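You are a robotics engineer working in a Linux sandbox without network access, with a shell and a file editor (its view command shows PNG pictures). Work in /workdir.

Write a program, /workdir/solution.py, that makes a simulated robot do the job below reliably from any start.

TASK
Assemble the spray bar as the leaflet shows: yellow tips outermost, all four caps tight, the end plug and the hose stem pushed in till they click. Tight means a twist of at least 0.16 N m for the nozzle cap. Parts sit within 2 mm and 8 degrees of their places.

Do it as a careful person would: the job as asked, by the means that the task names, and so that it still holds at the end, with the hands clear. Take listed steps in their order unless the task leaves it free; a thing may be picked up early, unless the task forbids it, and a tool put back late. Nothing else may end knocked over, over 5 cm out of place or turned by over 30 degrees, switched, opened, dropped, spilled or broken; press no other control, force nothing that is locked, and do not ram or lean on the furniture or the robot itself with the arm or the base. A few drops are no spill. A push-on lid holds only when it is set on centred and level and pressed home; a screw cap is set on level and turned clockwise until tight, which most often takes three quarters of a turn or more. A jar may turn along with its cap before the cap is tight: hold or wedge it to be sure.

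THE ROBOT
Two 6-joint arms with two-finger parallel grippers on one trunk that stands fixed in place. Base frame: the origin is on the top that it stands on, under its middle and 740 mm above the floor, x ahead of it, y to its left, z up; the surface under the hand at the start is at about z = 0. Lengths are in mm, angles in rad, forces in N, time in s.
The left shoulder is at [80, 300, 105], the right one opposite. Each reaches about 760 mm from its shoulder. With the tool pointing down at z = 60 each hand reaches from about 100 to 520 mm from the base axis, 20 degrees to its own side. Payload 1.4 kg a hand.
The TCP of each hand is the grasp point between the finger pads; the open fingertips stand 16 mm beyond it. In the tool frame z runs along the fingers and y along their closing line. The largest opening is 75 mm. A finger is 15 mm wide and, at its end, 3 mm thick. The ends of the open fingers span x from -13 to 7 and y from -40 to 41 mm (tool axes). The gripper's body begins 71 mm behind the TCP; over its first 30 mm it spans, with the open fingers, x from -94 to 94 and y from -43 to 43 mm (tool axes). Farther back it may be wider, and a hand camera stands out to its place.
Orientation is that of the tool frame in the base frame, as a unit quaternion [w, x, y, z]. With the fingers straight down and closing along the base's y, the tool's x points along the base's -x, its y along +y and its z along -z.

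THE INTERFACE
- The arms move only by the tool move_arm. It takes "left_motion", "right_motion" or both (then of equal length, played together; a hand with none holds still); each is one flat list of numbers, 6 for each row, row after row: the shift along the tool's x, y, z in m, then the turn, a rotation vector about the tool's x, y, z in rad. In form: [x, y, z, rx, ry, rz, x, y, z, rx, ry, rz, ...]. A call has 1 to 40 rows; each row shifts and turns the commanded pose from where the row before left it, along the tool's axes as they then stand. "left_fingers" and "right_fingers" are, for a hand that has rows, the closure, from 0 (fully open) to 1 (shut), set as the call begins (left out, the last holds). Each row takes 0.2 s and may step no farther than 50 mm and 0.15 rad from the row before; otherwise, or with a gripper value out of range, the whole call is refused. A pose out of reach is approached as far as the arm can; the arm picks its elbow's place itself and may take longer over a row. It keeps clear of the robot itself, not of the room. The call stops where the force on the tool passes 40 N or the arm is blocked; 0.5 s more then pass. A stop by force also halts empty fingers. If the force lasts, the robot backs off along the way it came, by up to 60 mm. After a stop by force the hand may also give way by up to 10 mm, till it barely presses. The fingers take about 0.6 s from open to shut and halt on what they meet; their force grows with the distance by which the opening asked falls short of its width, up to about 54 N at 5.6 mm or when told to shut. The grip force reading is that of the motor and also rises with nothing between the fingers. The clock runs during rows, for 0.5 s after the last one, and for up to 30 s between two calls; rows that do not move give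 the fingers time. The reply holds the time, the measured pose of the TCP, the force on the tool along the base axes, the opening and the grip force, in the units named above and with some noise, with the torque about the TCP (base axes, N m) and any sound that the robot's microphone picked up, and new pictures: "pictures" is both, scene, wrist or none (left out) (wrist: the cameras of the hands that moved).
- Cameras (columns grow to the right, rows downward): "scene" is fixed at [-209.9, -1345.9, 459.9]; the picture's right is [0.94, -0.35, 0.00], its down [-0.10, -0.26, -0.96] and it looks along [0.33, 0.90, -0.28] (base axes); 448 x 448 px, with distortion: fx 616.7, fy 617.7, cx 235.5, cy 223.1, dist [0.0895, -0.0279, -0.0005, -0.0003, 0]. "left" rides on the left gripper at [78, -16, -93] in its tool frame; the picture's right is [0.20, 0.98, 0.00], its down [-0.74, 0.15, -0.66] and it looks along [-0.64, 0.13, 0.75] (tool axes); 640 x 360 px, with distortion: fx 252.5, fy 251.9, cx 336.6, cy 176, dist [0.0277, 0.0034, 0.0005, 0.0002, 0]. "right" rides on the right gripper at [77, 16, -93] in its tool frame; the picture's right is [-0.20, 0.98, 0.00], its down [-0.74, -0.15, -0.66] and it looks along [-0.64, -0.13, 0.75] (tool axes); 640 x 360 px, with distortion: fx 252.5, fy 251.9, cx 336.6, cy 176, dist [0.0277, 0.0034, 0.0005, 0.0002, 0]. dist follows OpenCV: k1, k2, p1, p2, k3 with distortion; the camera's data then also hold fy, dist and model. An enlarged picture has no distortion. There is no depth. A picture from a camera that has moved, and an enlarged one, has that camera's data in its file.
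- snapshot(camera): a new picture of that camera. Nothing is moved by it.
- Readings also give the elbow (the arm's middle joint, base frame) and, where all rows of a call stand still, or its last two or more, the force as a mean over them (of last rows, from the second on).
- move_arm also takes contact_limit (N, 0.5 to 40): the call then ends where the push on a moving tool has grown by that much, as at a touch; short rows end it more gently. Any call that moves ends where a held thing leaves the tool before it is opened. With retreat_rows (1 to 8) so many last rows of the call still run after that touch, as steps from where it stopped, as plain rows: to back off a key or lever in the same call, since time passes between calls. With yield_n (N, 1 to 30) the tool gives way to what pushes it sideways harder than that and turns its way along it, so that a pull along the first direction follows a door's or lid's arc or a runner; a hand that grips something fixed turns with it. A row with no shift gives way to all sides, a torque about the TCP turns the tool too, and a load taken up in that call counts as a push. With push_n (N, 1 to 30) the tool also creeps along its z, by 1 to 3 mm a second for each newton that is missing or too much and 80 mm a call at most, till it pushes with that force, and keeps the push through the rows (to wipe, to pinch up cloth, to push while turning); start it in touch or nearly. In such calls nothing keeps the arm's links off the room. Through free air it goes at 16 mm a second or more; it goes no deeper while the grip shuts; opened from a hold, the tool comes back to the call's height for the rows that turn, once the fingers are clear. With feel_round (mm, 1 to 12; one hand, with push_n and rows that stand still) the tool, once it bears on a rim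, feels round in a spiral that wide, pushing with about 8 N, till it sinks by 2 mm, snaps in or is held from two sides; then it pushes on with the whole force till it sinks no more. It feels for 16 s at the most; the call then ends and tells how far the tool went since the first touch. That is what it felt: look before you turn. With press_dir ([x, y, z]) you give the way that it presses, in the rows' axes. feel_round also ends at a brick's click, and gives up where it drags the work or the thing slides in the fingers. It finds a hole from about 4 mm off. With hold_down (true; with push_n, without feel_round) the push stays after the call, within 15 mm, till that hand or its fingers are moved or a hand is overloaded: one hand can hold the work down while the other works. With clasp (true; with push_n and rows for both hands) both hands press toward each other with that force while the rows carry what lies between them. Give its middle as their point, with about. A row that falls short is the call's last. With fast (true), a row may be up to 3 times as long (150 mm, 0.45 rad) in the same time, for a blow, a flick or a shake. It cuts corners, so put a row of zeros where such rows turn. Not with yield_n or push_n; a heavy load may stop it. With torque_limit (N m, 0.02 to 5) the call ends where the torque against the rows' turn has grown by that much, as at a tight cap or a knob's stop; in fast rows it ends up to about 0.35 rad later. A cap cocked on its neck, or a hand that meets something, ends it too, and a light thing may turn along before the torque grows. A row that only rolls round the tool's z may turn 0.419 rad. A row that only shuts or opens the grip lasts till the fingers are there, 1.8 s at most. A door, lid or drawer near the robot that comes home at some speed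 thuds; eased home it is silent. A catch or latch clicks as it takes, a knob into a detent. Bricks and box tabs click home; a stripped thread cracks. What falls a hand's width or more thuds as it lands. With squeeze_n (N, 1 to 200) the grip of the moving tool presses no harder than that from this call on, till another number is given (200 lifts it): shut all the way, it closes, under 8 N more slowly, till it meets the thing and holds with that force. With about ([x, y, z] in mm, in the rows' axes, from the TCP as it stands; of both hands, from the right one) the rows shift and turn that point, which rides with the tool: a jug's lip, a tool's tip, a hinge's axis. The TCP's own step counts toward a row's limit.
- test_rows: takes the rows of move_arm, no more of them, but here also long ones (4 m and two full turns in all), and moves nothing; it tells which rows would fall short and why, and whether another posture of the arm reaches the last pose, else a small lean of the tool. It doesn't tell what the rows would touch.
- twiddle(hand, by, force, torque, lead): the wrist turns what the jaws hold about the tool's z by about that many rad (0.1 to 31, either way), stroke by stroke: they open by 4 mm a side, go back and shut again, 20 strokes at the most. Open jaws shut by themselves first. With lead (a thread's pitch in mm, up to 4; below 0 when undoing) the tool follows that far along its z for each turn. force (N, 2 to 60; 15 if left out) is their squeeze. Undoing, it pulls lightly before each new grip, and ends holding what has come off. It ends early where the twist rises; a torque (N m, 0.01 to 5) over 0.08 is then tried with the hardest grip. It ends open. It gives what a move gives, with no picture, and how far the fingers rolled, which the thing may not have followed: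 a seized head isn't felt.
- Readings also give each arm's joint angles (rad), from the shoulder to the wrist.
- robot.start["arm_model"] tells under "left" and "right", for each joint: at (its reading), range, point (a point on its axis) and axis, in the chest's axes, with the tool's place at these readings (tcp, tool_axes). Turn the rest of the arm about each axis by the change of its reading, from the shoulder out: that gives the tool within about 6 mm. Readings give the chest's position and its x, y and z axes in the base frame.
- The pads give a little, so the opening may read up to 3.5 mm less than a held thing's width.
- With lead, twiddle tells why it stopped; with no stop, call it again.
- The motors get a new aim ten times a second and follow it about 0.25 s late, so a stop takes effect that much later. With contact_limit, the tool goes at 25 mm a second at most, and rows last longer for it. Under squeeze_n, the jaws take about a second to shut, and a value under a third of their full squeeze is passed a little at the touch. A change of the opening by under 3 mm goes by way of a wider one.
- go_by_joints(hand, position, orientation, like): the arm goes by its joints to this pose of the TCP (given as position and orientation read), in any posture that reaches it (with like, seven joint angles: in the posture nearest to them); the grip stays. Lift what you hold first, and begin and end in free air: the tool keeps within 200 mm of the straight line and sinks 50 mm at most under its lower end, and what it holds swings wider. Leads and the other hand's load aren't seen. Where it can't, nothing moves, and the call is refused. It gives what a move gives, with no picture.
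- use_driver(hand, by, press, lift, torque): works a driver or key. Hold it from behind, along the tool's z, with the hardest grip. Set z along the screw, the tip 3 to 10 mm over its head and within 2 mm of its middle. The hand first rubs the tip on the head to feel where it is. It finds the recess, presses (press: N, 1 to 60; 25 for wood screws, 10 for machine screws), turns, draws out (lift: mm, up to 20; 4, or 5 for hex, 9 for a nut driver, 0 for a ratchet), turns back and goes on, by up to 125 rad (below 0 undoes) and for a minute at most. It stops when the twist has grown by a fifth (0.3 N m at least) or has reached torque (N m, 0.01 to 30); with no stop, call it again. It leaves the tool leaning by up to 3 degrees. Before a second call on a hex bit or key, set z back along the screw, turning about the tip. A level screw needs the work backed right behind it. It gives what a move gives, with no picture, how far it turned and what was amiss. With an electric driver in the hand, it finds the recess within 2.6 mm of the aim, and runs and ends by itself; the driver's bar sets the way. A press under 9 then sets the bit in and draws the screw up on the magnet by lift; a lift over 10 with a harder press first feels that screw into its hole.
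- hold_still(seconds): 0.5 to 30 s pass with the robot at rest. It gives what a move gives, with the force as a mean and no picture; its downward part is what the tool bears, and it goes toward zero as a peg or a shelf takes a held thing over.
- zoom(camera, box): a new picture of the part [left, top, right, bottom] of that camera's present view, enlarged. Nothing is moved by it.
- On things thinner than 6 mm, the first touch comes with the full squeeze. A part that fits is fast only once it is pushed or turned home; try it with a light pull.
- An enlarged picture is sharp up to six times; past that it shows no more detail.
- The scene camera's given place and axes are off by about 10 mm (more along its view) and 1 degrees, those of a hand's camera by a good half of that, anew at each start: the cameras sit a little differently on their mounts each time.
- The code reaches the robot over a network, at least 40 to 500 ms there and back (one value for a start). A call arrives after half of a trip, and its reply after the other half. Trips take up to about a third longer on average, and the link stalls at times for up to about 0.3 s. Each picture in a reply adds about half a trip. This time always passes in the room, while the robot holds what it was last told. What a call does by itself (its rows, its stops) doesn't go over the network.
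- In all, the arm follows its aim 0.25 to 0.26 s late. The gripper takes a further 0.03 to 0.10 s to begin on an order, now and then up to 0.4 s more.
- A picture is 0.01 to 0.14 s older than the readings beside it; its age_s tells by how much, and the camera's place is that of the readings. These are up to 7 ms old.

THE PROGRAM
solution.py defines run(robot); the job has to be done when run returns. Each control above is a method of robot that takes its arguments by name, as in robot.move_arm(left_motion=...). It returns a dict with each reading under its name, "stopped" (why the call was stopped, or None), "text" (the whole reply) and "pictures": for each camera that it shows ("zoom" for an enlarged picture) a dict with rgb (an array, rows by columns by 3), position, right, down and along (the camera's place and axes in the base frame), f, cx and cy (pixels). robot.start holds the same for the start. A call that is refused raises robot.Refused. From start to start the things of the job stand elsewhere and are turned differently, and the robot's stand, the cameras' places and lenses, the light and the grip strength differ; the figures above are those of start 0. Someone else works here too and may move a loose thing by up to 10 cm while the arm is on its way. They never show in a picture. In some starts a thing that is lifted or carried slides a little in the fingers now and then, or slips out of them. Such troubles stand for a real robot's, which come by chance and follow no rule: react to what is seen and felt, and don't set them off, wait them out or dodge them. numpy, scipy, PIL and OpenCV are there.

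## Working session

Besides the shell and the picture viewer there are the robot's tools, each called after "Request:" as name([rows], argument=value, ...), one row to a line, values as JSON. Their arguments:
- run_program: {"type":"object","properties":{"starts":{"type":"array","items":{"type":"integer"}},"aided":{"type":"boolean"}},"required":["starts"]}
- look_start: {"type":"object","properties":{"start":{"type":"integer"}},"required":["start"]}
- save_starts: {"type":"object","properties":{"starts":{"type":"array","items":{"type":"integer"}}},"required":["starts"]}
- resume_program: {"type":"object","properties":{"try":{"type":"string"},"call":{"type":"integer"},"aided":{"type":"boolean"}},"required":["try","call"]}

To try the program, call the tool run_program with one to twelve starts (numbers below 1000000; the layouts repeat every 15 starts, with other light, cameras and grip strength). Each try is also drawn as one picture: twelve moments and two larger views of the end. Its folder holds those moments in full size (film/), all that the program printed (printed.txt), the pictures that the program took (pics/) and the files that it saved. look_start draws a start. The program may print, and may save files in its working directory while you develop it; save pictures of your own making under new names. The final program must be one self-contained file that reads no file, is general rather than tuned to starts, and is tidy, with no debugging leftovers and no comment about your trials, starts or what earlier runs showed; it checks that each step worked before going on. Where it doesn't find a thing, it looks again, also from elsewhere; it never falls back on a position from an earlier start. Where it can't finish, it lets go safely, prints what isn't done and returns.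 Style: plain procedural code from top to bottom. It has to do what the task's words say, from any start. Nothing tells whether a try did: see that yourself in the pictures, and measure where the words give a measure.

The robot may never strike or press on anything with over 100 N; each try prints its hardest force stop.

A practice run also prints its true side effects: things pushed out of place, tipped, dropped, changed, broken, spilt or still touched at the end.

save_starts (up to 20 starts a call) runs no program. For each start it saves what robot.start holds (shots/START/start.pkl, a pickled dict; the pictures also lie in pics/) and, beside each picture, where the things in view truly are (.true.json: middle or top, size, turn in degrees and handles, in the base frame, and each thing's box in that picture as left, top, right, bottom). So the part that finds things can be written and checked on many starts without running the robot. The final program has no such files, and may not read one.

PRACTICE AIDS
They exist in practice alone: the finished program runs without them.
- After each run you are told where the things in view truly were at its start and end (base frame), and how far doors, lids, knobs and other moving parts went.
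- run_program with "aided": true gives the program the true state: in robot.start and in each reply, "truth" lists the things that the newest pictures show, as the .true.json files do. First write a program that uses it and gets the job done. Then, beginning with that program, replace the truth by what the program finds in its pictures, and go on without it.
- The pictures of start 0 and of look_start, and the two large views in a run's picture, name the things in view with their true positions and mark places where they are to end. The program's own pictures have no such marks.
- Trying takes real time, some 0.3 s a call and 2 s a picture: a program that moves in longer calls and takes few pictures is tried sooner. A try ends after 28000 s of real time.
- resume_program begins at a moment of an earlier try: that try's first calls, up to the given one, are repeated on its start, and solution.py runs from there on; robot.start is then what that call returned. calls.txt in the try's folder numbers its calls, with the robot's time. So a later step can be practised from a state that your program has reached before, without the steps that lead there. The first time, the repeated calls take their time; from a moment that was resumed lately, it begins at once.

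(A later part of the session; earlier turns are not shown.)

```bash
cd /workdir && cat src/10_geometry.py src/20_shapes.py src/30_pictures.py src/35_spots.py
```

```text
import itertools

import cv2
import numpy as np
from scipy import ndimage
from scipy.spatial.transform import Rotation

# ---------------------------------------------------------------- geometry
# Lengths are in mm, angles in rad. A pose is a pair (position, 3 x 3 matrix of axes).

SIDE = {'left': 1, 'right': -1}
UP = np.array([0., 0., 1.])
DOWN = np.diag([-1., 1., -1.])
HALF = np.pi / 2
JOINT_LOW = np.array([-2.583, -1.536, 0.035, -1.536, 0.035, -2.059])
JOINT_HIGH = np.array([2.583, 2.059, 3.054, 1.536, 3.107, 2.059])
UPPER_ARM, FOREARM, WRIST, HAND = 264.07, np.array([-60., 0., 245.]), 74., np.array([44., 0., 166.3])


def turn(vector):
    return cv2.Rodrigues(np.array(vector, float))[0]


def turn_vector(matrix):
    return Rotation.from_matrix(matrix).as_rotvec()


def rot_x(a):
    c, s = np.cos(a), np.sin(a)
    return np.array([[1, 0, 0], [0, c, -s], [0, s, c]])


def rot_y(a):
    c, s = np.cos(a), np.sin(a)
    return np.array([[c, 0, s], [0, 1, 0], [-s, 0, c]])


def rot_z(a):
    c, s = np.cos(a), np.sin(a)
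    return np.array([[c, -s, 0], [s, c, 0], [0, 0, 1]])


def norm(v):
    return float(np.linalg.norm(v))


def unit(v):
    return np.array(v, float) / norm(v)


def wrap(a, period=2 * np.pi):
    return (a + period / 2) % period - period / 2


def angle_between(a, b):
    return float(np.arccos(np.clip(unit(a) @ unit(b), -1, 1)))


def relative(frame, pose):
    """A pose in the axes of a frame."""
    return (pose[0] - frame[0]) @ frame[1], frame[1].T @ pose[1]


def holding_at(in_hand, position, axes):
    """The pose of the tool that puts what rides on it at this pose."""
    tool = axes @ in_hand[1].T
    return position - tool @ in_hand[0], tool


def tool_axes(yaw, lean=0.):
    """Fingers down, the camera looking toward yaw; lean swings the fingertips that way."""
    return rot_z(yaw) @ rot_y(-lean) @ DOWN


def arm_foot(hand):
    return np.array([60., 300. * SIDE[hand], 105.])


def arm_chain(hand, q):
    """Shoulder, elbow, the two wrist joints, the TCP and the tool's axes at the joint angles q."""
    swing, pitch = rot_z(q[0]), q[1] + q[2] + q[3]
    shoulder = arm_foot(hand) + swing @ [20., 0., 0.]
    elbow = shoulder + swing @ rot_y(q[1]) @ [0., 0., UPPER_ARM]
    wrist = elbow + swing @ rot_y(q[1] + q[2]) @ FOREARM
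    neck = wrist + swing @ rot_y(pitch) @ [0., 0., WRIST]
    axes = swing @ rot_y(pitch) @ rot_x(q[4] - HALF) @ rot_z(q[5])
    return shoulder, elbow, wrist, neck, neck + axes @ HAND, axes


def forward(hand, q):
    return arm_chain(hand, q)[4:]


def inverse(hand, position, axes, margin=0.):
    """Joint angles of a pose, or None if it is out of reach or within margin of a joint's end."""
    neck = position - axes @ HAND - arm_foot(hand)
    swing = np.arctan2(neck[1], neck[0])
    m = rot_z(-swing) @ axes
    pitch = np.arctan2(m[0, 2], m[2, 2]) % (2 * np.pi)
    out = np.hypot(neck[0], neck[1]) - 20 - WRIST * np.sin(pitch)
    high = neck[2] - WRIST * np.cos(pitch)
    fore = norm(FOREARM)
    k = (out * out + high * high - UPPER_ARM ** 2 - fore ** 2) / (2 * UPPER_ARM * fore)
    if abs(k) > 1:
        return None
    bend = np.arccos(k)
    q1 = np.arctan2(out, high) - np.arctan2(fore * np.sin(bend), UPPER_ARM + fore * k)
    q2 = bend + np.arctan2(-FOREARM[0], FOREARM[2])
    q = np.array([swing, q1, q2, pitch - q1 - q2, HALF - np.arcsin(np.clip(m[1, 2], -1, 1)),
                  np.arctan2(m[1, 0], m[1, 1])])
    return q if np.all(q > JOINT_LOW + margin) and np.all(q < JOINT_HIGH - margin) else None


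def mirrored(q):
    return np.array([-q[0], q[1], q[2], q[3], np.pi - q[4], -q[5]])


def read_pose(reply, hand):
    w, x, y, z = reply[hand + '_orientation']
    return np.array(reply[hand + '_position'], float), Rotation.from_quat([x, y, z, w]).as_matrix()




# ---------------------------------------------------------------- shapes
# A shape is a list of convex pieces, each a cloud of points; z runs along the part's axis.

def round_piece(*rings, sides=40, phase=0.):
    a = phase + np.arange(sides) * 2 * np.pi / sides
    return np.vstack([np.c_[r * np.cos(a), r * np.sin(a), np.full(sides, float(z))] for r, z in rings])


def box_piece(x, y, z):
    return np.array([[a, b, c] for a in x for b in y for c in z], float)


FINGER = ((16., 5.4, -6.25, 2.8), (-12.9, 7., -28.2, 6.7), (-58., 8., -51., 24.5))  # z, front, back, thickness


def finger_shape(opening):
    cuts = [np.array([(front, 0, z), (back, 0, z), (front, thick, z), (back, 2.8, z)]) + [0, opening / 2, 0]
            for z, front, back, thick in FINGER]
    return [np.vstack(cuts[k:k + 2]) * [1, side, 1] for k in (0, 1) for side in (-1, 1)]


def hexagon(low, high):
    return round_piece((10.9, low), (11.45, low + 0.5), (11.45, high - 0.5), (10.9, high), sides=6, phase=HALF)


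# Each part's origin is the middle of the end that goes in first.
FILTER_BODY = round_piece((4.3, 0), (5.15, 0.9), (5.15, 22))
FILTER_RING = round_piece((8.45, 22), (8.75, 22.3), (8.75, 29.45), (8.2, 30))
SHAPE = {
    'filter': [FILTER_BODY, FILTER_RING],
    'tip': [round_piece((2.6, 0), (3.45, 0.85), (3.45, 6)), round_piece((8.4, 5.9), (8.75, 6.25), (8.75, 8.5), (8.4, 8.85)),
            round_piece((5.97, 8.85), (5.97, 19.1), (4.07, 21))],
    'cap': [round_piece((14.7, 0), (14.8, 0.3), (14.85, 21.9)), box_piece((14, 20.8), (-1.85, 1.85), (2.4, 20.9)),
            box_piece((-20.8, -14), (-1.85, 1.85), (2.4, 20.9))],
    'plug': [round_piece((3.9, 0), (5, 1.1), (5, 13)), hexagon(13, 33)],
    'stem': [round_piece((4.75, 0), (5.92, 1.2), (5.92, 13)), hexagon(13, 33), round_piece((5.1, 33), (5.6, 46), (4.6, 51))]}
SOCKET = [round_piece((10.9, 0), (11.42, -0.5), (11.78, -1.8), (11.78, -9.5)), round_piece((11.3, -9.5), (11.3, -24))]
PORT = [round_piece((11.22, 0), (11.22, -5))]
PORT_PIPE = [round_piece((10.2, -5), (10.2, -16))]
CAP_HOLE = [round_piece((6.7, 22), (6.7, 21.9))]
KIND = {'green': 'filter', 'red': 'tip', 'yellow': 'tip', 'black': 'cap', 'orange': 'plug', 'blue': 'stem'}
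LENGTH = {'filter': 30., 'tip': 21., 'cap': 22., 'plug': 33., 'stem': 51.}
LYING_TILT = {'filter': 1.41, 'tip': 1.82, 'cap': HALF, 'plug': HALF, 'stem': HALF}

# The bar's frame: the origin on the table under its middle, y toward the orange end.
SOCKET_PLACES = np.array([[0., y, 76.] for y in (-117, -39, 39, 117)])
PORT_PLACES = {'blue': np.array([0., -165.5, 40.]), 'orange': np.array([0., 165.5, 40.])}


def layers_of(colour):
    """The outlines that a part of that colour is known by."""
    if colour == 'green':
        return [([FILTER_RING], 'green', 0, 30)]
    if colour == 'black':
        return [(SHAPE['cap'], 'black', 0, 22), (CAP_HOLE, 'any', 0, 22)]
    return [(SHAPE[KIND[colour]], colour, 0, 51)]


def placed(shape, position, axes):
    return [piece @ axes.T + position for piece in shape]


def middle_of(part):
    return part['position'] + part['axes'][:, 2] * LENGTH[part['kind']] / 2


def is_upright(part):
    return part['axes'][2, 2] > 0.95


def lowest_point(kind, axes):
    return (np.vstack(SHAPE[kind]) @ axes[2]).min()


# ---------------------------------------------------------------- pictures

def white_of(rgb):
    """The colour of the grey table top, which fills most of a wrist picture."""
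    pixels = rgb.reshape(-1, 3)[::11].astype(np.float32)
    bright = pixels.mean(1)
    grey = (bright > np.percentile(bright, 45)) & (np.ptp(pixels, axis=1) < 0.25 * bright)
    return np.median(pixels[grey if grey.sum() > 100 else slice(None)], 0)


def project(view, points):
    d = (np.asarray(points, float) - view['place']) @ view['axes']
    x = d[..., :2] / np.maximum(d[..., 2:], 1.)
    r2 = np.minimum((x * x).sum(-1, keepdims=True), 6.)
    k = view['dist']
    tangential = 2 * x * (x @ [k[3], k[2]])[..., None] + r2 * [k[3], k[2]]
    return (x * (1 + k[0] * r2 + k[1] * r2 * r2) + tangential) * view['f'] + view['centre']


def sight(view, pixel):
    """The direction, in the camera's axes and with z = 1, that a pixel looks in."""
    k = np.array([[view['f'][0], 0, view['centre'][0]], [0, view['f'][1], view['centre'][1]], [0, 0, 1]])
    return np.r_[cv2.undistortPoints(np.array(pixel, float).reshape(1, 1, 2), k, view['dist']).ravel(), 1.]


def on_level(view, pixel, z):
    ray = view['axes'] @ sight(view, pixel)
    return view['place'] + ray * (z - view['place'][2]) / min(ray[2], -1e-3)


def sample(image, pixels):
    return ndimage.map_coordinates(image, [pixels[..., 1], pixels[..., 0]], order=1, mode='nearest')


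def in_picture(view, pixels, border=2):
    rows, columns = view['rgb'].shape[:2]
    return np.all((pixels > border) & (pixels < [columns - 1 - border, rows - 1 - border]), -1)


TINT = {'green': (-.5, 1, -.5), 'red': (1, -.5, -.5), 'yellow': (.5, .5, -1), 'brass': (1, 0, -1),
        'orange': (1, -1.5, .5), 'blue': (-1, 0, 1)}


def tint(view, colour):
    """An image that is high where that colour is and flat over greys; for black, high where it is dark and dull."""
    if colour not in view['cache']:
        rgb = cv2.GaussianBlur(view['rgb'], (0, 0), 0.7)
        if colour == 'lit or shaded green':
            excess = np.maximum(rgb[..., 1] - rgb[..., ::2].max(2), 0)
            view['cache'][colour] = 0.5 * np.tanh(7 * excess / (rgb.mean(2) + 0.03))
        else:
            view['cache'][colour] = rgb @ np.float32(TINT[colour]) if colour in TINT else rgb.min(2) - 2 * rgb.max(2)
    return view['cache'][colour]


def inside_hull(hull, pixels, margin):
    edge = np.roll(hull, -1, 0) - hull
    normal = np.c_[edge[:, 1], -edge[:, 0]] / np.maximum(np.linalg.norm(edge, axis=1, keepdims=True), 1e-9)
    return (pixels @ normal.T - (hull * normal).sum(1)).max(1) < margin


def hull_of(view, points):
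    pixels = project(view, points)
    order = cv2.convexHull(pixels.astype(np.float32), returnPoints=False).ravel()
    return order, pixels[order]


def outline(view, shape, position, axes, hiding=(), spacing=None):
    """Points along the silhouette of a shape (in its own frame) and their outward normals in the picture."""
    hulls = [hull_of(view, piece @ axes.T + position) for piece in shape]
    covers = [hull_of(view, piece)[1] for piece in hiding]
    spacing = spacing or max(1.5, np.ptp(np.vstack([h for _, h in hulls]), axis=0).max() / 35)
    points, normals = [], []
    for i, (piece, (order, hull)) in enumerate(zip(shape, hulls)):
        edge = np.roll(hull, -1, 0) - hull
        length = np.maximum(np.linalg.norm(edge, axis=1), 1e-9)
        ends = np.cumsum(length)
        along = np.arange(spacing / 2, ends[-1], spacing)
        k = np.searchsorted(ends, along)
        share = ((along - ends[k] + length[k]) / length[k])[:, None]
        point = piece[order][k] * (1 - share) + np.roll(piece[order], -1, 0)[k] * share
        pixel = hull[k] + edge[k] * share
        keep = in_picture(view, pixel)
        if 'hidden' in view:
            keep &= sample(view['hidden'], pixel) == 0
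        for j, (_, other) in enumerate(hulls):
            if j != i:
                keep &= ~inside_hull(other, pixel, 0.5 * spacing)
        for cover in covers:
            keep &= ~inside_hull(cover, pixel, view['f'][0] / 130)
        points.append(point[keep])
        normals.append((np.c_[edge[:, 1], -edge[:, 0]] / length[:, None])[k][keep])
    return np.vstack(points), np.vstack(normals)


def find_edges(view, colour, pixels, normals, reach):
    """Along each normal, the offset of the steepest fall of a colour (for 'any': of any change), and its size."""
    step = max(0.5, reach / 20)
    offsets = np.arange(-reach - step, reach + 1.5 * step, step)
    profile = sample(tint(view, colour), pixels[:, None] + normals[:, None] * offsets[:, None])
    fall = ndimage.gaussian_filter1d(profile, max(0.6, 0.6 / step), axis=1, order=1, mode='nearest') / -step
    if colour == 'any':
        fall = np.abs(fall)
    weighted = fall * np.exp(-0.5 * (offsets / reach) ** 2)
    k = weighted[:, 1:-1].argmax(1) + 1
    rows = np.arange(len(k))
    a, b, c = fall[rows, k - 1], fall[rows, k], fall[rows, k + 1]
    fine = np.clip(0.5 * (a - c) / np.minimum(a - 2 * b + c, -1e-9), -0.5, 0.5)
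    return offsets[k] + fine * step, b


def fit_shape(view, layers, position, axes, shift_sd, turn_sd, reach=3., hiding=()):
    """Move a pose until its outlines lie on the picture's edges.

    layers holds (shape, colour, lowest z, highest z of the outline to use), the hindmost first. shift_sd (base
    axes) and turn_sd (the part's axes) tell how far the pose may stray. Returns the pose, the share of the
    outline that lies on an edge (match) and the length of that share in mm (seen)."""
    start, start_axes = position, axes
    position, axes = np.array(position, float), np.array(axes, float)
    scale = view['f'][0] / max((position - view['place']) @ view['axes'][:, 2], 30.)
    weight = 1 / np.r_[np.broadcast_to(shift_sd, 3), np.broadcast_to(turn_sd, 3)] ** 2
    noise = max(0.25, 0.08 * scale)
    for shrink in (1., 0.7, 0.45, 0.3, 0.2, 0.15):
        span = max(reach * shrink * scale, 0.7 * scale, 2.)
        points, normals, offsets, falls = [], [], [], []
        for k, (shape, colour, low, high) in enumerate(layers):
            in_front = [piece for layer in layers[k + 1:] for piece in placed(layer[0], position, axes)]
            point, normal = outline(view, shape, position, axes, [*hiding, *in_front])
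            within = (point[:, 2] >= low) & (point[:, 2] <= high)
            point, normal = point[within], normal[within]
            if len(point):
                colour = 'lit or shaded green' if colour == 'green' and shrink > 0.4 else colour
                offset, fall = find_edges(view, colour, project(view, point @ axes.T + position), normal, span)
                points.append(point), normals.append(normal), offsets.append(offset)
                falls.append(np.clip(fall / np.clip(np.percentile(fall, 70), 0.004, 0.03) * 3, 0, 1) ** 2 * (fall > 0.002))
        if sum(map(len, points)) < 8:
            return dict(position=start, axes=start_axes, match=0., seen=0.)
        points, normals, offsets, falls = map(np.concatenate, (points, normals, offsets, falls))
        pixels = project(view, points @ axes.T + position)
        moved = [points @ axes.T + position + 0.01 * e for e in np.eye(3)]
        moved += [points @ (axes @ turn(1e-3 * e)).T + position for e in np.eye(3)]
        slope = np.stack([((project(view, m) - pixels) * normals).sum(1) for m in moved], 1) / ([0.01] * 3 + [1e-3] * 3)
        strayed = np.r_[position - start, turn_vector(start_axes.T @ axes)]
        change, tolerance = np.zeros(6), max(span / 3, 2.5 * noise)
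        for _ in range(4):
            miss = offsets - slope @ change
            trust = falls / (1 + (miss / tolerance) ** 2) ** 2 / noise ** 2 * min(1., 30 / len(miss))
            info = slope.T @ (slope * trust[:, None])
            change = np.linalg.solve(info + np.diag(weight), slope.T @ (trust * offsets) - weight * strayed)
            tolerance = max(0.6 * tolerance, 2.5 * noise)
        position, axes = position + change[:3], axes @ turn(change[3:])
    good = (np.abs(offsets - slope @ change) < max(0.8, 0.3 * scale)) & (falls > 0.3)
    steps = np.linalg.norm(np.diff(pixels, axis=0), axis=1)
    return dict(position=position, axes=axes, match=float(good.mean()), seen=good.sum() * np.median(steps) / scale)
def colour_masks(view):
    if 'masks' not in view['cache']:
        hue, full, bright = cv2.split(cv2.cvtColor(cv2.GaussianBlur(view['rgb'], (0, 0), 0.6), cv2.COLOR_RGB2HSV))
        lit = bright > 0.1
        view['cache']['masks'] = {
            'green': lit & (hue > 100) & (hue < 170) & (full > 0.3),
            'red': lit & ((hue > 340) | (hue < 10)) & (full > 0.45),
            'orange': lit & (hue >= 10) & (hue < 26) & (full > 0.55),
            'gold': (bright > 0.2) & (hue >= 26) & (hue < 62) & (full > 0.4),
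            'blue': lit & (hue > 205) & (hue < 240) & (full > 0.5)}
        view['cache']['hue'], view['cache']['full'] = hue, full
    return view['cache']['masks']


def colour_blobs(view):
    """Patches of the parts' colours: colour, middle (pixels), area (pixels), outline, whether wholly in view."""
    found = []
    for colour, mask in colour_masks(view).items():
        for contour in cv2.findContours(mask.astype(np.uint8), cv2.RETR_EXTERNAL, cv2.CHAIN_APPROX_NONE)[0]:
            if len(contour) < 12:
                continue
            left, top, wide, high = cv2.boundingRect(contour)
            window = (slice(top, top + high), slice(left, left + wide))
            filled = np.zeros((high, wide), np.uint8)
            cv2.drawContours(filled, [contour], -1, 1, -1, offset=(-left, -top))
            own = (filled > 0) & mask[window]
            hue, full = np.median(view['cache']['hue'][window][own]), np.percentile(view['cache']['full'][window][own], 70)
            name = colour if colour != 'gold' else 'yellow' if (hue - 41) / 5 + (full - 0.7) / 0.12 > 0 else 'brass'
            rows, columns = np.nonzero(filled)
            found.append(dict(colour=name, pixel=np.array([columns.mean() + left, rows.mean() + top]), area=len(rows), hue=hue, full=full,
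                              contour=contour[:, 0].astype(float), whole=bool(in_picture(view, contour[:, 0], 0).all())))
    return found


def blob_size(view, blob, z):
    """The square root of a blob's area in mm, were it at height z."""
    ray = sight(view, blob['pixel'])
    return np.sqrt(blob['area']) * norm(on_level(view, blob['pixel'], z) - view['place']) / view['f'][0] / norm(ray) ** 1.5
```

```bash
cd /workdir && cat src/50_motion.py src/62_find.py src/65_identify.py
```

```text
# ---------------------------------------------------------------- moving and looking

def call(job, control, **arguments):
    job['reply'] = getattr(job['robot'], control)(**arguments)
    return job['reply']


def joints_now(job, hand):
    return inverse(hand, *read_pose(job['reply'], hand), -1.)


def hand_pose(job, hand):
    return true_hand(hand, job['errors'][hand], joints_now(job, hand))


def joints_for(job, hand, position, axes, margin=0.02):
    """The readings at which the hand truly has that pose, or None if it is out of reach."""
    errors = job['errors'][hand]
    level = turn(np.r_[errors[TILT], 0]).T
    q = inverse(hand, arm_foot(hand) + level @ (position - errors[SHIFT] - arm_foot(hand)), level @ axes, -0.2)
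    if q is None:
        return None
    q = q - errors[:6]
    if np.any(q < JOINT_LOW + margin) or np.any(q > JOINT_HIGH - margin):
        return None
    return q - np.r_[0, errors[SAG]] * joint_lines(hand, q)[2]


def rows_along(hand, path):
    poses = [forward(hand, q) for q in path]
    return np.array([np.r_[a[1].T @ (b[0] - a[0]) / 1000, turn_vector(a[1].T @ b[1])] for a, b in zip(poses, poses[1:])])


def sweep(hand, start, end, count=1):
    """Joint angles from start to end, easing in and out, in steps that make allowed rows."""
    while True:
        share = np.linspace(0, 1, count + 1)[:, None]
        path = start + (end - start) * (0.5 * share + 0.25 - 0.25 * np.cos(np.pi * share))
        rows = rows_along(hand, path)
        excess = max(np.linalg.norm(rows[:, :3], axis=1).max() / 0.045, np.linalg.norm(rows[:, 3:], axis=1).max() / 0.14)
        if excess <= 1:
            return list(path)
        count = max(count + 1, int(count * excess))


def play(job, paths, rest=3, pictures='none', **options):
    """Take each hand along its joint angles, then let it come to rest."""
    rows = {hand: np.vstack([rows_along(hand, path), np.zeros((rest, 6))]) for hand, path in paths.items()}
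    count = max(map(len, rows.values()))
    for first in range(0, count, 40):
        motions = {hand + '_motion': np.vstack([r, np.zeros((count - len(r), 6))])[first:first + 40].ravel().tolist()
                   for hand, r in rows.items()}
        reply = call(job, 'move_arm', pictures=pictures if first + 40 >= count else 'none', **motions, **options)
        if reply['stopped']:
            break
    return reply


def given_pose(picture):
    axes = np.array([picture['right'], picture['down'], picture['along']], float).T
    return np.array(picture['position'], float), Rotation.from_matrix(axes).as_matrix()


def view_of(job, hand, picture, white=None):
    """A picture, white-balanced, with the true pose of the camera that took it."""
    q = inverse(hand, *holding_at(job['mount'][hand], *given_pose(picture)), -1.)
    white = white_of(picture['rgb']) if white is None else white
    view = dict(hand=hand, q=q, slopes=camera_slopes(hand, q), white=white, cache={},
                rgb=picture['rgb'].astype(np.float32) * np.float32(0.6 / white),
                f=np.array([picture['f'], picture.get('fy', picture['f'])], float),
                centre=np.array([picture['cx'], picture['cy']], float), dist=np.array(picture.get('dist', np.zeros(5)), float))
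    settle_views(job['errors'], [view])
    return view


def camera_now(job, hand):
    place, axes = true_camera(hand, job['errors'][hand], joints_now(job, hand))
    return dict(job['lens'][hand], place=place, axes=axes)


def close_up(job, hand, points, border=6.):
    """An enlarged view of these points, with a border in mm around them."""
    camera = camera_now(job, hand)
    pixels = project(camera, points)
    half = np.ptp(pixels, axis=0) / 2 + border * camera['f'][0] / norm(np.mean(points, 0) - camera['place'])
    half = np.clip(max(half[0], half[1] * 16 / 9), 54, 320) * np.array([1, 9 / 16])
    middle = np.clip((pixels.min(0) + pixels.max(0)) / 2, half, [640, 360] - half)
    reply = job['robot'].zoom(camera=hand, box=[int(round(v)) for v in np.r_[middle - half, middle + half]])
    return view_of(job, hand, reply['pictures']['zoom'], camera['white'])


def past_fingers(job, view):
    """Where in a wide view the open hand itself is not in the way."""
    rows, columns = view['rgb'].shape[:2]
    free = np.pad(np.ones((rows - 4, columns - 4), np.uint8), 2)
    pose = true_hand(view['hand'], job['errors'][view['hand']], view['q'])
    for piece in placed(finger_shape(75.) + [box_piece((-100, 12), (-75, 75), (-72, -52))], *pose):
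        hull = np.int32(hull_of(view, piece)[1])
        cv2.polylines(cv2.fillConvexPoly(free, hull, 0), [hull], True, 0, 8)
    return free


def table_picture(job, views, grid):
    """The brightness at a grid of points: the median over the views that look down on them past the fingers."""
    layers = []
    for view in views:
        pixels, rays = project(view, grid), grid - view['place']
        x, y = pixels.astype(np.float32).transpose(2, 0, 1)
        grey = cv2.remap(-tint(view, 'black'), x, y, cv2.INTER_LINEAR)
        free = cv2.remap(past_fingers(job, view), x, y, cv2.INTER_NEAREST) > 0
        steep = -rays[..., 2] > 0.6 * np.linalg.norm(rays, axis=2)
        layers.append(np.where(free & steep & (rays @ view['axes'][:, 2] > 30), grey, np.float32(9)))
    layers = np.sort(layers, axis=0)
    count = (layers < 9).sum(0)
    return np.where(count > 0, np.take_along_axis(layers, count[None] // 2, 0)[0], 0.6).astype(np.float32)


def table_grid(middle, half, step, z):
    x, y = np.meshgrid(*(np.arange(m - h, m + h, step) for m, h in zip(middle, half)), indexing='ij')
    return np.dstack([x, y, np.full(x.shape, float(z))])


def find_bar(job):
    """The bar's frame, from four brass landmarks in a row, or None."""
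    brass = [mark['position'] for mark in job['marks'] if mark['colour'] == 'brass' and abs(mark['position'][2] - 64) < 12]
    for a in brass:
        for b in brass:
            if b[1] > a[1] and abs(norm(b - a) - 234) < 8:
                row = [min(brass, key=lambda p: norm(p - a - (b - a) * k / 3)) for k in range(4)]
                if np.abs(np.linalg.norm(np.diff(row, axis=0), axis=1) - 78).max() < 6:
                    along = 3 * (row[3] - row[0]) + row[2] - row[1]
                    return np.mean(row, 0) * [1, 1, 0], rot_z(np.arctan2(-along[0], along[1]))
    return None


def find_leaflet(job, views):
    """The frame of the leaning leaflet: the middle of its white lower edge, z up its face."""
    grid = table_grid(job['bar'][0] + [190, 0, 0], (160, 460), 2., 0)
    picture, best = table_picture(job, views, grid), (-np.inf,)
    centre = np.array(picture.shape[::-1]) / 2
    for angle in np.arange(-20., 20.1, 0.5):
        warp = cv2.getRotationMatrix2D(centre.tolist(), angle, 1)
        level = cv2.warpAffine(picture, warp, picture.shape[::-1], borderMode=cv2.BORDER_REPLICATE)
        step = np.clip(level[5:] + level[4:-1] - level[1:-4] - level[:-5], -0.3, 0.3)
        score = cv2.blur(step, (210, 1), borderType=cv2.BORDER_CONSTANT)
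        row, column = np.unravel_index(score.argmax(), score.shape)
        best = max(best, (score.max(), angle, tuple(cv2.invertAffineTransform(warp) @ [column, row + 2., 1.])))
    return grid[0, 0] + 2 * np.array([best[2][1], best[2][0], 0]), rot_z(-np.radians(best[1])) @ rot_y(0.6)


def within_station(job, point):
    local = (point - job['bar'][0]) @ job['bar'][1]
    return abs(local[1]) < 560 and -420 < local[0] < 320 and -8 < local[2] < 50


def hits(solids, start, end):
    """Whether the line between two points runs through a solid."""
    return distances(solids, np.linspace(start, end, int(norm(end - start) / 6) + 2)).min() < 0


def coloured_parts(job, views):
    """Colour, place and number of sightings of the coloured parts on the table."""
    solids = [np.array(column) for column in zip(*fixed_solids(job)[-1:], *(
        post(job['bar'][0] + job['bar'][1] @ place, np.eye(3), 18, -14, 26) for place in [*SOCKET_PLACES, *PORT_PLACES.values()]))]
    spots = [spot for view in views for spot in spots_of(view)
             if spot['colour'] != 'brass' and not hits(solids, view['place'], spot_place(spot))]
    found = []
    for group in gather(spots, 16.) if spots else []:
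        normal, pull = np.diag([0, 0, 0.02]), 0.02 * SPOT[group[0]['colour']][0] * UP
        for spot in group:
            ray = spot['view']['axes'] @ spot['ray']
            across = np.eye(3) - np.outer(ray, ray)
            normal, pull = normal + across, pull + across @ spot['view']['place']
        place = np.linalg.solve(normal, pull)
        if within_station(job, place) and all(norm(place - other) > 16 for colour, other, _ in found if colour == group[0]['colour']):
            found.append((group[0]['colour'], place, len(group)))
    return found


def dark_parts(job, views):
    """The same for the caps, which show as dark patches away from the fixed things."""
    grid = table_grid(job['bar'][0] - [60, 0, 0], (360, 580), 2., 16)
    picture = table_picture(job, views, grid)
    around = cv2.medianBlur(np.uint8(np.clip(cv2.dilate(picture, np.ones((9, 9))), 0.4, 0.7) * 255), 41) / 255
    dark = np.float32(np.clip((0.66 - picture / around) / 0.14, 0, 1))
    solids = [np.array(column) for column in zip(*fixed_solids(job)[1:])]
    radius = np.hypot(*np.mgrid[-15:16, -15:16]) * 2
    core, rim = (cv2.filter2D(dark, -1, np.float32(ring / ring.sum())) for ring in (radius < 13, (radius > 22) & (radius < 29)))
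    score, found = core - rim, []
    for row, column in np.argwhere((score > 0.3) & (core > 0.85) & (score == cv2.dilate(score, np.ones((13, 13))))):
        place = grid[row, column] - 5 * UP
        gaps = distances(solids, place + np.outer([-9, 1, 8], UP)).min(0)
        merit = 10 * score[row, column] - 5 * (gaps[0] < 2)
        if (merit > 3 and gaps[1:].min() > 4 and within_station(job, place) and norm(place[:2]) > 80
                and all(norm(place - other) > 20 for _, other, _ in found)):
            found.append(('black', place, merit))
    return found


def supposed_part(colour, place):
    """A part found in the wide views, in the attitude that it most likely has."""
    kind = KIND[colour]
    standing = kind in ('tip', 'cap') or (kind == 'filter' and place[2] > 19)
    axes = np.eye(3) if standing else rot_y(HALF)
    position = place * [1, 1, 0] if standing else place - axes[:, 2] * LENGTH[kind] / 2
    return dict(kind=kind, colour=colour, position=position, axes=axes, known=False, place=None)


def list_parts(job, views):
    """Note the loose parts that the views show; tell whether those still needed are all among them."""
    found = coloured_parts(job, views) + dark_parts(job, views)
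    found.sort(key=lambda item: -item[2] * 0.75 ** len(misses_near(job, item[1])))
    job['parts'], complete = [part for part in job['parts'] if part['place'] is not None], True
    for colour, places in STEPS:
        needed = len(open_places(job, colour, places))
        own = [supposed_part(colour, place) for other, place, _ in found if other == colour][:needed]
        job['parts'] += own
        complete &= len(own) == needed
        note(colour, needed, [(place.round(), round(n, 1)) for other, place, n in found if other == colour][:6])  # DEV
    return complete


def search(job, views=()):
    """Find the loose parts, looking again from elsewhere while some are missing."""
    views = list(views) or look_round(job)
    for _ in range(2):
        if list_parts(job, views):
            break
        views += look_round(job)
    else:
        list_parts(job, views)
    job['lost'] = False


def map_station(job):
    """Calibrate the arms and find the bar, the leaflet and the parts; tell whether the bar was found."""
    views = []
    for _ in range(3):
        views += look_round(job)
        calibrate(job, views)
        job['bar'] = find_bar(job)
        if job['bar']:
            job['leaflet'] = find_leaflet(job, views)
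            search(job, views)
            return True
    return False


# ---------------------------------------------------------------- a part seen from close by

def pointing(axis):
    """Axes whose z lies along a level axis, with y level too."""
    level = unit(np.cross(UP, axis))
    return np.c_[np.cross(level, unit(axis)), level, unit(axis)]


def resting_attitudes(kind):
    """The ways that a part can rest on the table: on either end, or lying."""
    headings = np.arange(0, 2 * np.pi, np.pi / 8)
    lying = [rot_z(heading) @ rot_y(LYING_TILT[kind]) for heading in headings]
    return lying if kind in ('plug', 'stem') else [np.eye(3), rot_y(np.pi)] + lying


def silhouette(view, pieces):
    mask = np.zeros(view['rgb'].shape[:2], np.uint8)
    for piece in pieces:
        cv2.fillConvexPoly(mask, np.int32(np.round(hull_of(view, piece)[1])), 1)
    return mask > view['hidden']


def overlap(a, b):
    return (a & b).sum() / max((a | b).sum(), 1)


def patch_near(view, colour, place, reach):
    """The mask and middle of the patch of that colour which lies nearest to the line of sight to a place."""
    least, most = SPOT[colour][1:]
    blobs = [blob for blob in colour_blobs(view)
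             if blob['colour'] == colour and 0.5 * least < blob_size(view, blob, place[2]) < 1.1 * most]
    blob = min(blobs, key=lambda b: norm(on_level(view, b['pixel'], place[2]) - place), default=None)
    if blob is None or norm(on_level(view, blob['pixel'], place[2]) - place) > reach:
        return None, None
    mask = cv2.fillPoly(np.zeros(view['rgb'].shape[:2], np.uint8), [np.int32(blob['contour'])], 1) > view['hidden']
    return (mask, np.argwhere(mask).mean(0)[::-1]) if mask.any() else (None, None)


def mesh_evidence(view, position, axes):
    """The share of a filter's grey body that shows detail, which the bare table doesn't."""
    grey = cv2.GaussianBlur(view['rgb'].mean(2), (0, 0), 1.2)
    detail = np.hypot(*np.gradient(grey)) > 0.004
    body, ring = (silhouette(view, placed([piece], position, axes)) for piece in SHAPE['filter'])
    body &= ~ndimage.binary_dilation(ring, iterations=8)
    return detail[body].sum() / (body.sum() + 50)


def coloured_pose(view, colour, place, hiding):
    """The pose of the coloured part near that place, standing or lying, or None."""
    mask, pixel = patch_near(view, colour, place, 35.)
    if mask is None:
        return None
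    kind, shape, guesses, fits = KIND[colour], layers_of(colour)[0][0], [], []
    for axes in resting_attitudes(kind):
        middle = axes @ np.vstack(shape).mean(0)
        level = middle[2] - lowest_point(kind, axes)
        position = on_level(view, pixel, level) - middle
        for _ in range(3):
            drawn = cv2.moments(np.uint8(silhouette(view, placed(shape, position, axes))))
            if drawn['m00']:
                centre = np.array([drawn['m10'], drawn['m01']]) / drawn['m00']
                position = position + on_level(view, pixel, level) - on_level(view, centre, level)
        guesses.append((overlap(mask, silhouette(view, placed(shape, position, axes))), position, axes))
    for _, position, axes in sorted(guesses, key=lambda guess: -guess[0])[:7]:
        loose = (0.005, 0.005, 0.001) if abs(axes[2, 2]) > 0.9 else (0.3, 0.02, 0.03)
        fit = fit_shape(view, layers_of(colour), position, axes, 5., loose, 3., hiding)
        fit['score'] = (fit['match'] + 2 * overlap(mask, silhouette(view, placed(shape, fit['position'], fit['axes'])))
                        - 0.01 * abs(fit['position'][2] - position[2]))
        if kind == 'filter':
            fit['score'] += 0.5 * mesh_evidence(view, fit['position'], fit['axes'])
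        fits.append(fit)
    return max(fits, key=lambda fit: fit['score'], default=None)


def with_wings(view, position, axes, hiding):
    """A cap's axes, turned about z till its wings lie where the picture shows them."""
    body, dark = placed(SHAPE['cap'][:1], position, axes), tint(view, 'black')
    step = 0.8 * view['f'][0] / norm(position - view['place'])

    def contrast(turned):
        points, normals = outline(view, SHAPE['cap'][1:], position, turned, body + hiding, 3.)
        pixels = project(view, points @ turned.T + position)
        return np.clip(sample(dark, pixels - step * normals) - sample(dark, pixels + step * normals) - 0.06, -0.1, 0.1).sum()

    return max((axes @ rot_z(angle) for angle in np.arange(-HALF, HALF, 0.045)), key=contrast)


def cap_spots(view, place, hiding):
    """The three spots near a place where the outlines of a cap best meet sharp edges."""
    step = 0.8 * view['f'][0] / norm(place - view['place'])
    covered = cv2.dilate(np.uint8(silhouette(view, hiding)) | view['hidden'], np.ones((int(5 * step),) * 2))
    spots, score = table_grid(place, (20, 20), 1., 0), 0.
    for shape in (SHAPE['cap'][:1], CAP_HOLE):
        points, normals = outline(dict(view, hidden=0 * covered), shape, place, np.eye(3))
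        pixels = project(view, spots[:, :, None] + points)
        inner, outer = (sample(tint(view, 'black'), pixels + side * step * normals) for side in (-1, 1))
        fall = np.abs(inner - outer) if shape is CAP_HOLE else inner - outer
        score += (np.clip(fall - 0.02, -0.03, 0.08) * (in_picture(view, pixels) & (sample(covered, pixels) == 0))).mean(2)
    peaks = score == ndimage.maximum_filter(score, 7)
    return spots[peaks][np.argsort(-score[peaks])[:3]]


def cap_pose(view, place, hiding):
    """The pose of the cap near that place."""
    body = [(shape[:1], *rest) for shape, *rest in layers_of('black')]
    fits = [fit_shape(view, body, spot, np.eye(3), 4., 0.005, 2.5, hiding) for spot in cap_spots(view, place * [1, 1, 0], hiding)]
    fit = max(fits, key=lambda fit: fit['match'] * fit['seen'])
    axes = with_wings(view, fit['position'], fit['axes'], hiding)
    return fit_shape(view, layers_of('black'), fit['position'], axes, 2., (0.005, 0.005, 0.03), 1.5, hiding)


def own_fingers(job, view):
    hand = view['hand']
    return placed(finger_shape(job['reply'][hand + '_width']), *true_hand(hand, job['errors'][hand], view['q']))


def examine(job, hand, part):
    """Find how the part lies; tell whether it was there."""
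    place = middle_of(part)
    view = view_past(job, hand, place + (LENGTH[part['kind']] / 2 + 6) * np.vstack([np.eye(3), -np.eye(3)]), 16., place, part)
    fingers = own_fingers(job, view)
    fit = cap_pose(view, place, fingers) if part['kind'] == 'cap' else coloured_pose(view, part['colour'], place, fingers)
    show(view, 'examine', fit and [(layers_of(part['colour']), fit)])  # DEV
    note(' examined', fit and (fit['position'], fit['axes'][:, 2], round(fit['match'], 2)), truth_near(job, place))  # DEV
    if fit is None or fit['match'] < (0.62 if part['kind'] == 'cap' else 0.55):
        return False
    part.update(position=fit['position'], axes=fit['axes'], known=True)
    return True


def refit(job, hand, part):
    """Measure again a part whose pose is nearly known; tell whether it was there."""
    layers = layers_of(part['colour'])
    if part['place'] is not None:
        shape, colour, _, high = layers[0]
        layers = [(shape, colour, {'tip': 5, 'plug': 13, 'stem': 13}.get(part['kind'], 0), high)]
    view = view_past(job, hand, np.vstack(placed(SHAPE[part['kind']], part['position'], part['axes'])), 6., middle_of(part), part)
    loose = (0.004, 0.004, 0.15 if part['kind'] == 'cap' else 0.02)
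    for reach in (3.5, 7.):
        fit = fit_shape(view, layers, part['position'], part['axes'], 3., loose, reach, own_fingers(job, view))
        if fit['match'] > 0.55:
            part.update(position=fit['position'], axes=fit['axes'])
            break
    show(view, 'refit', [(layers, fit)])  # DEV
    return fit['match'] > 0.55
```

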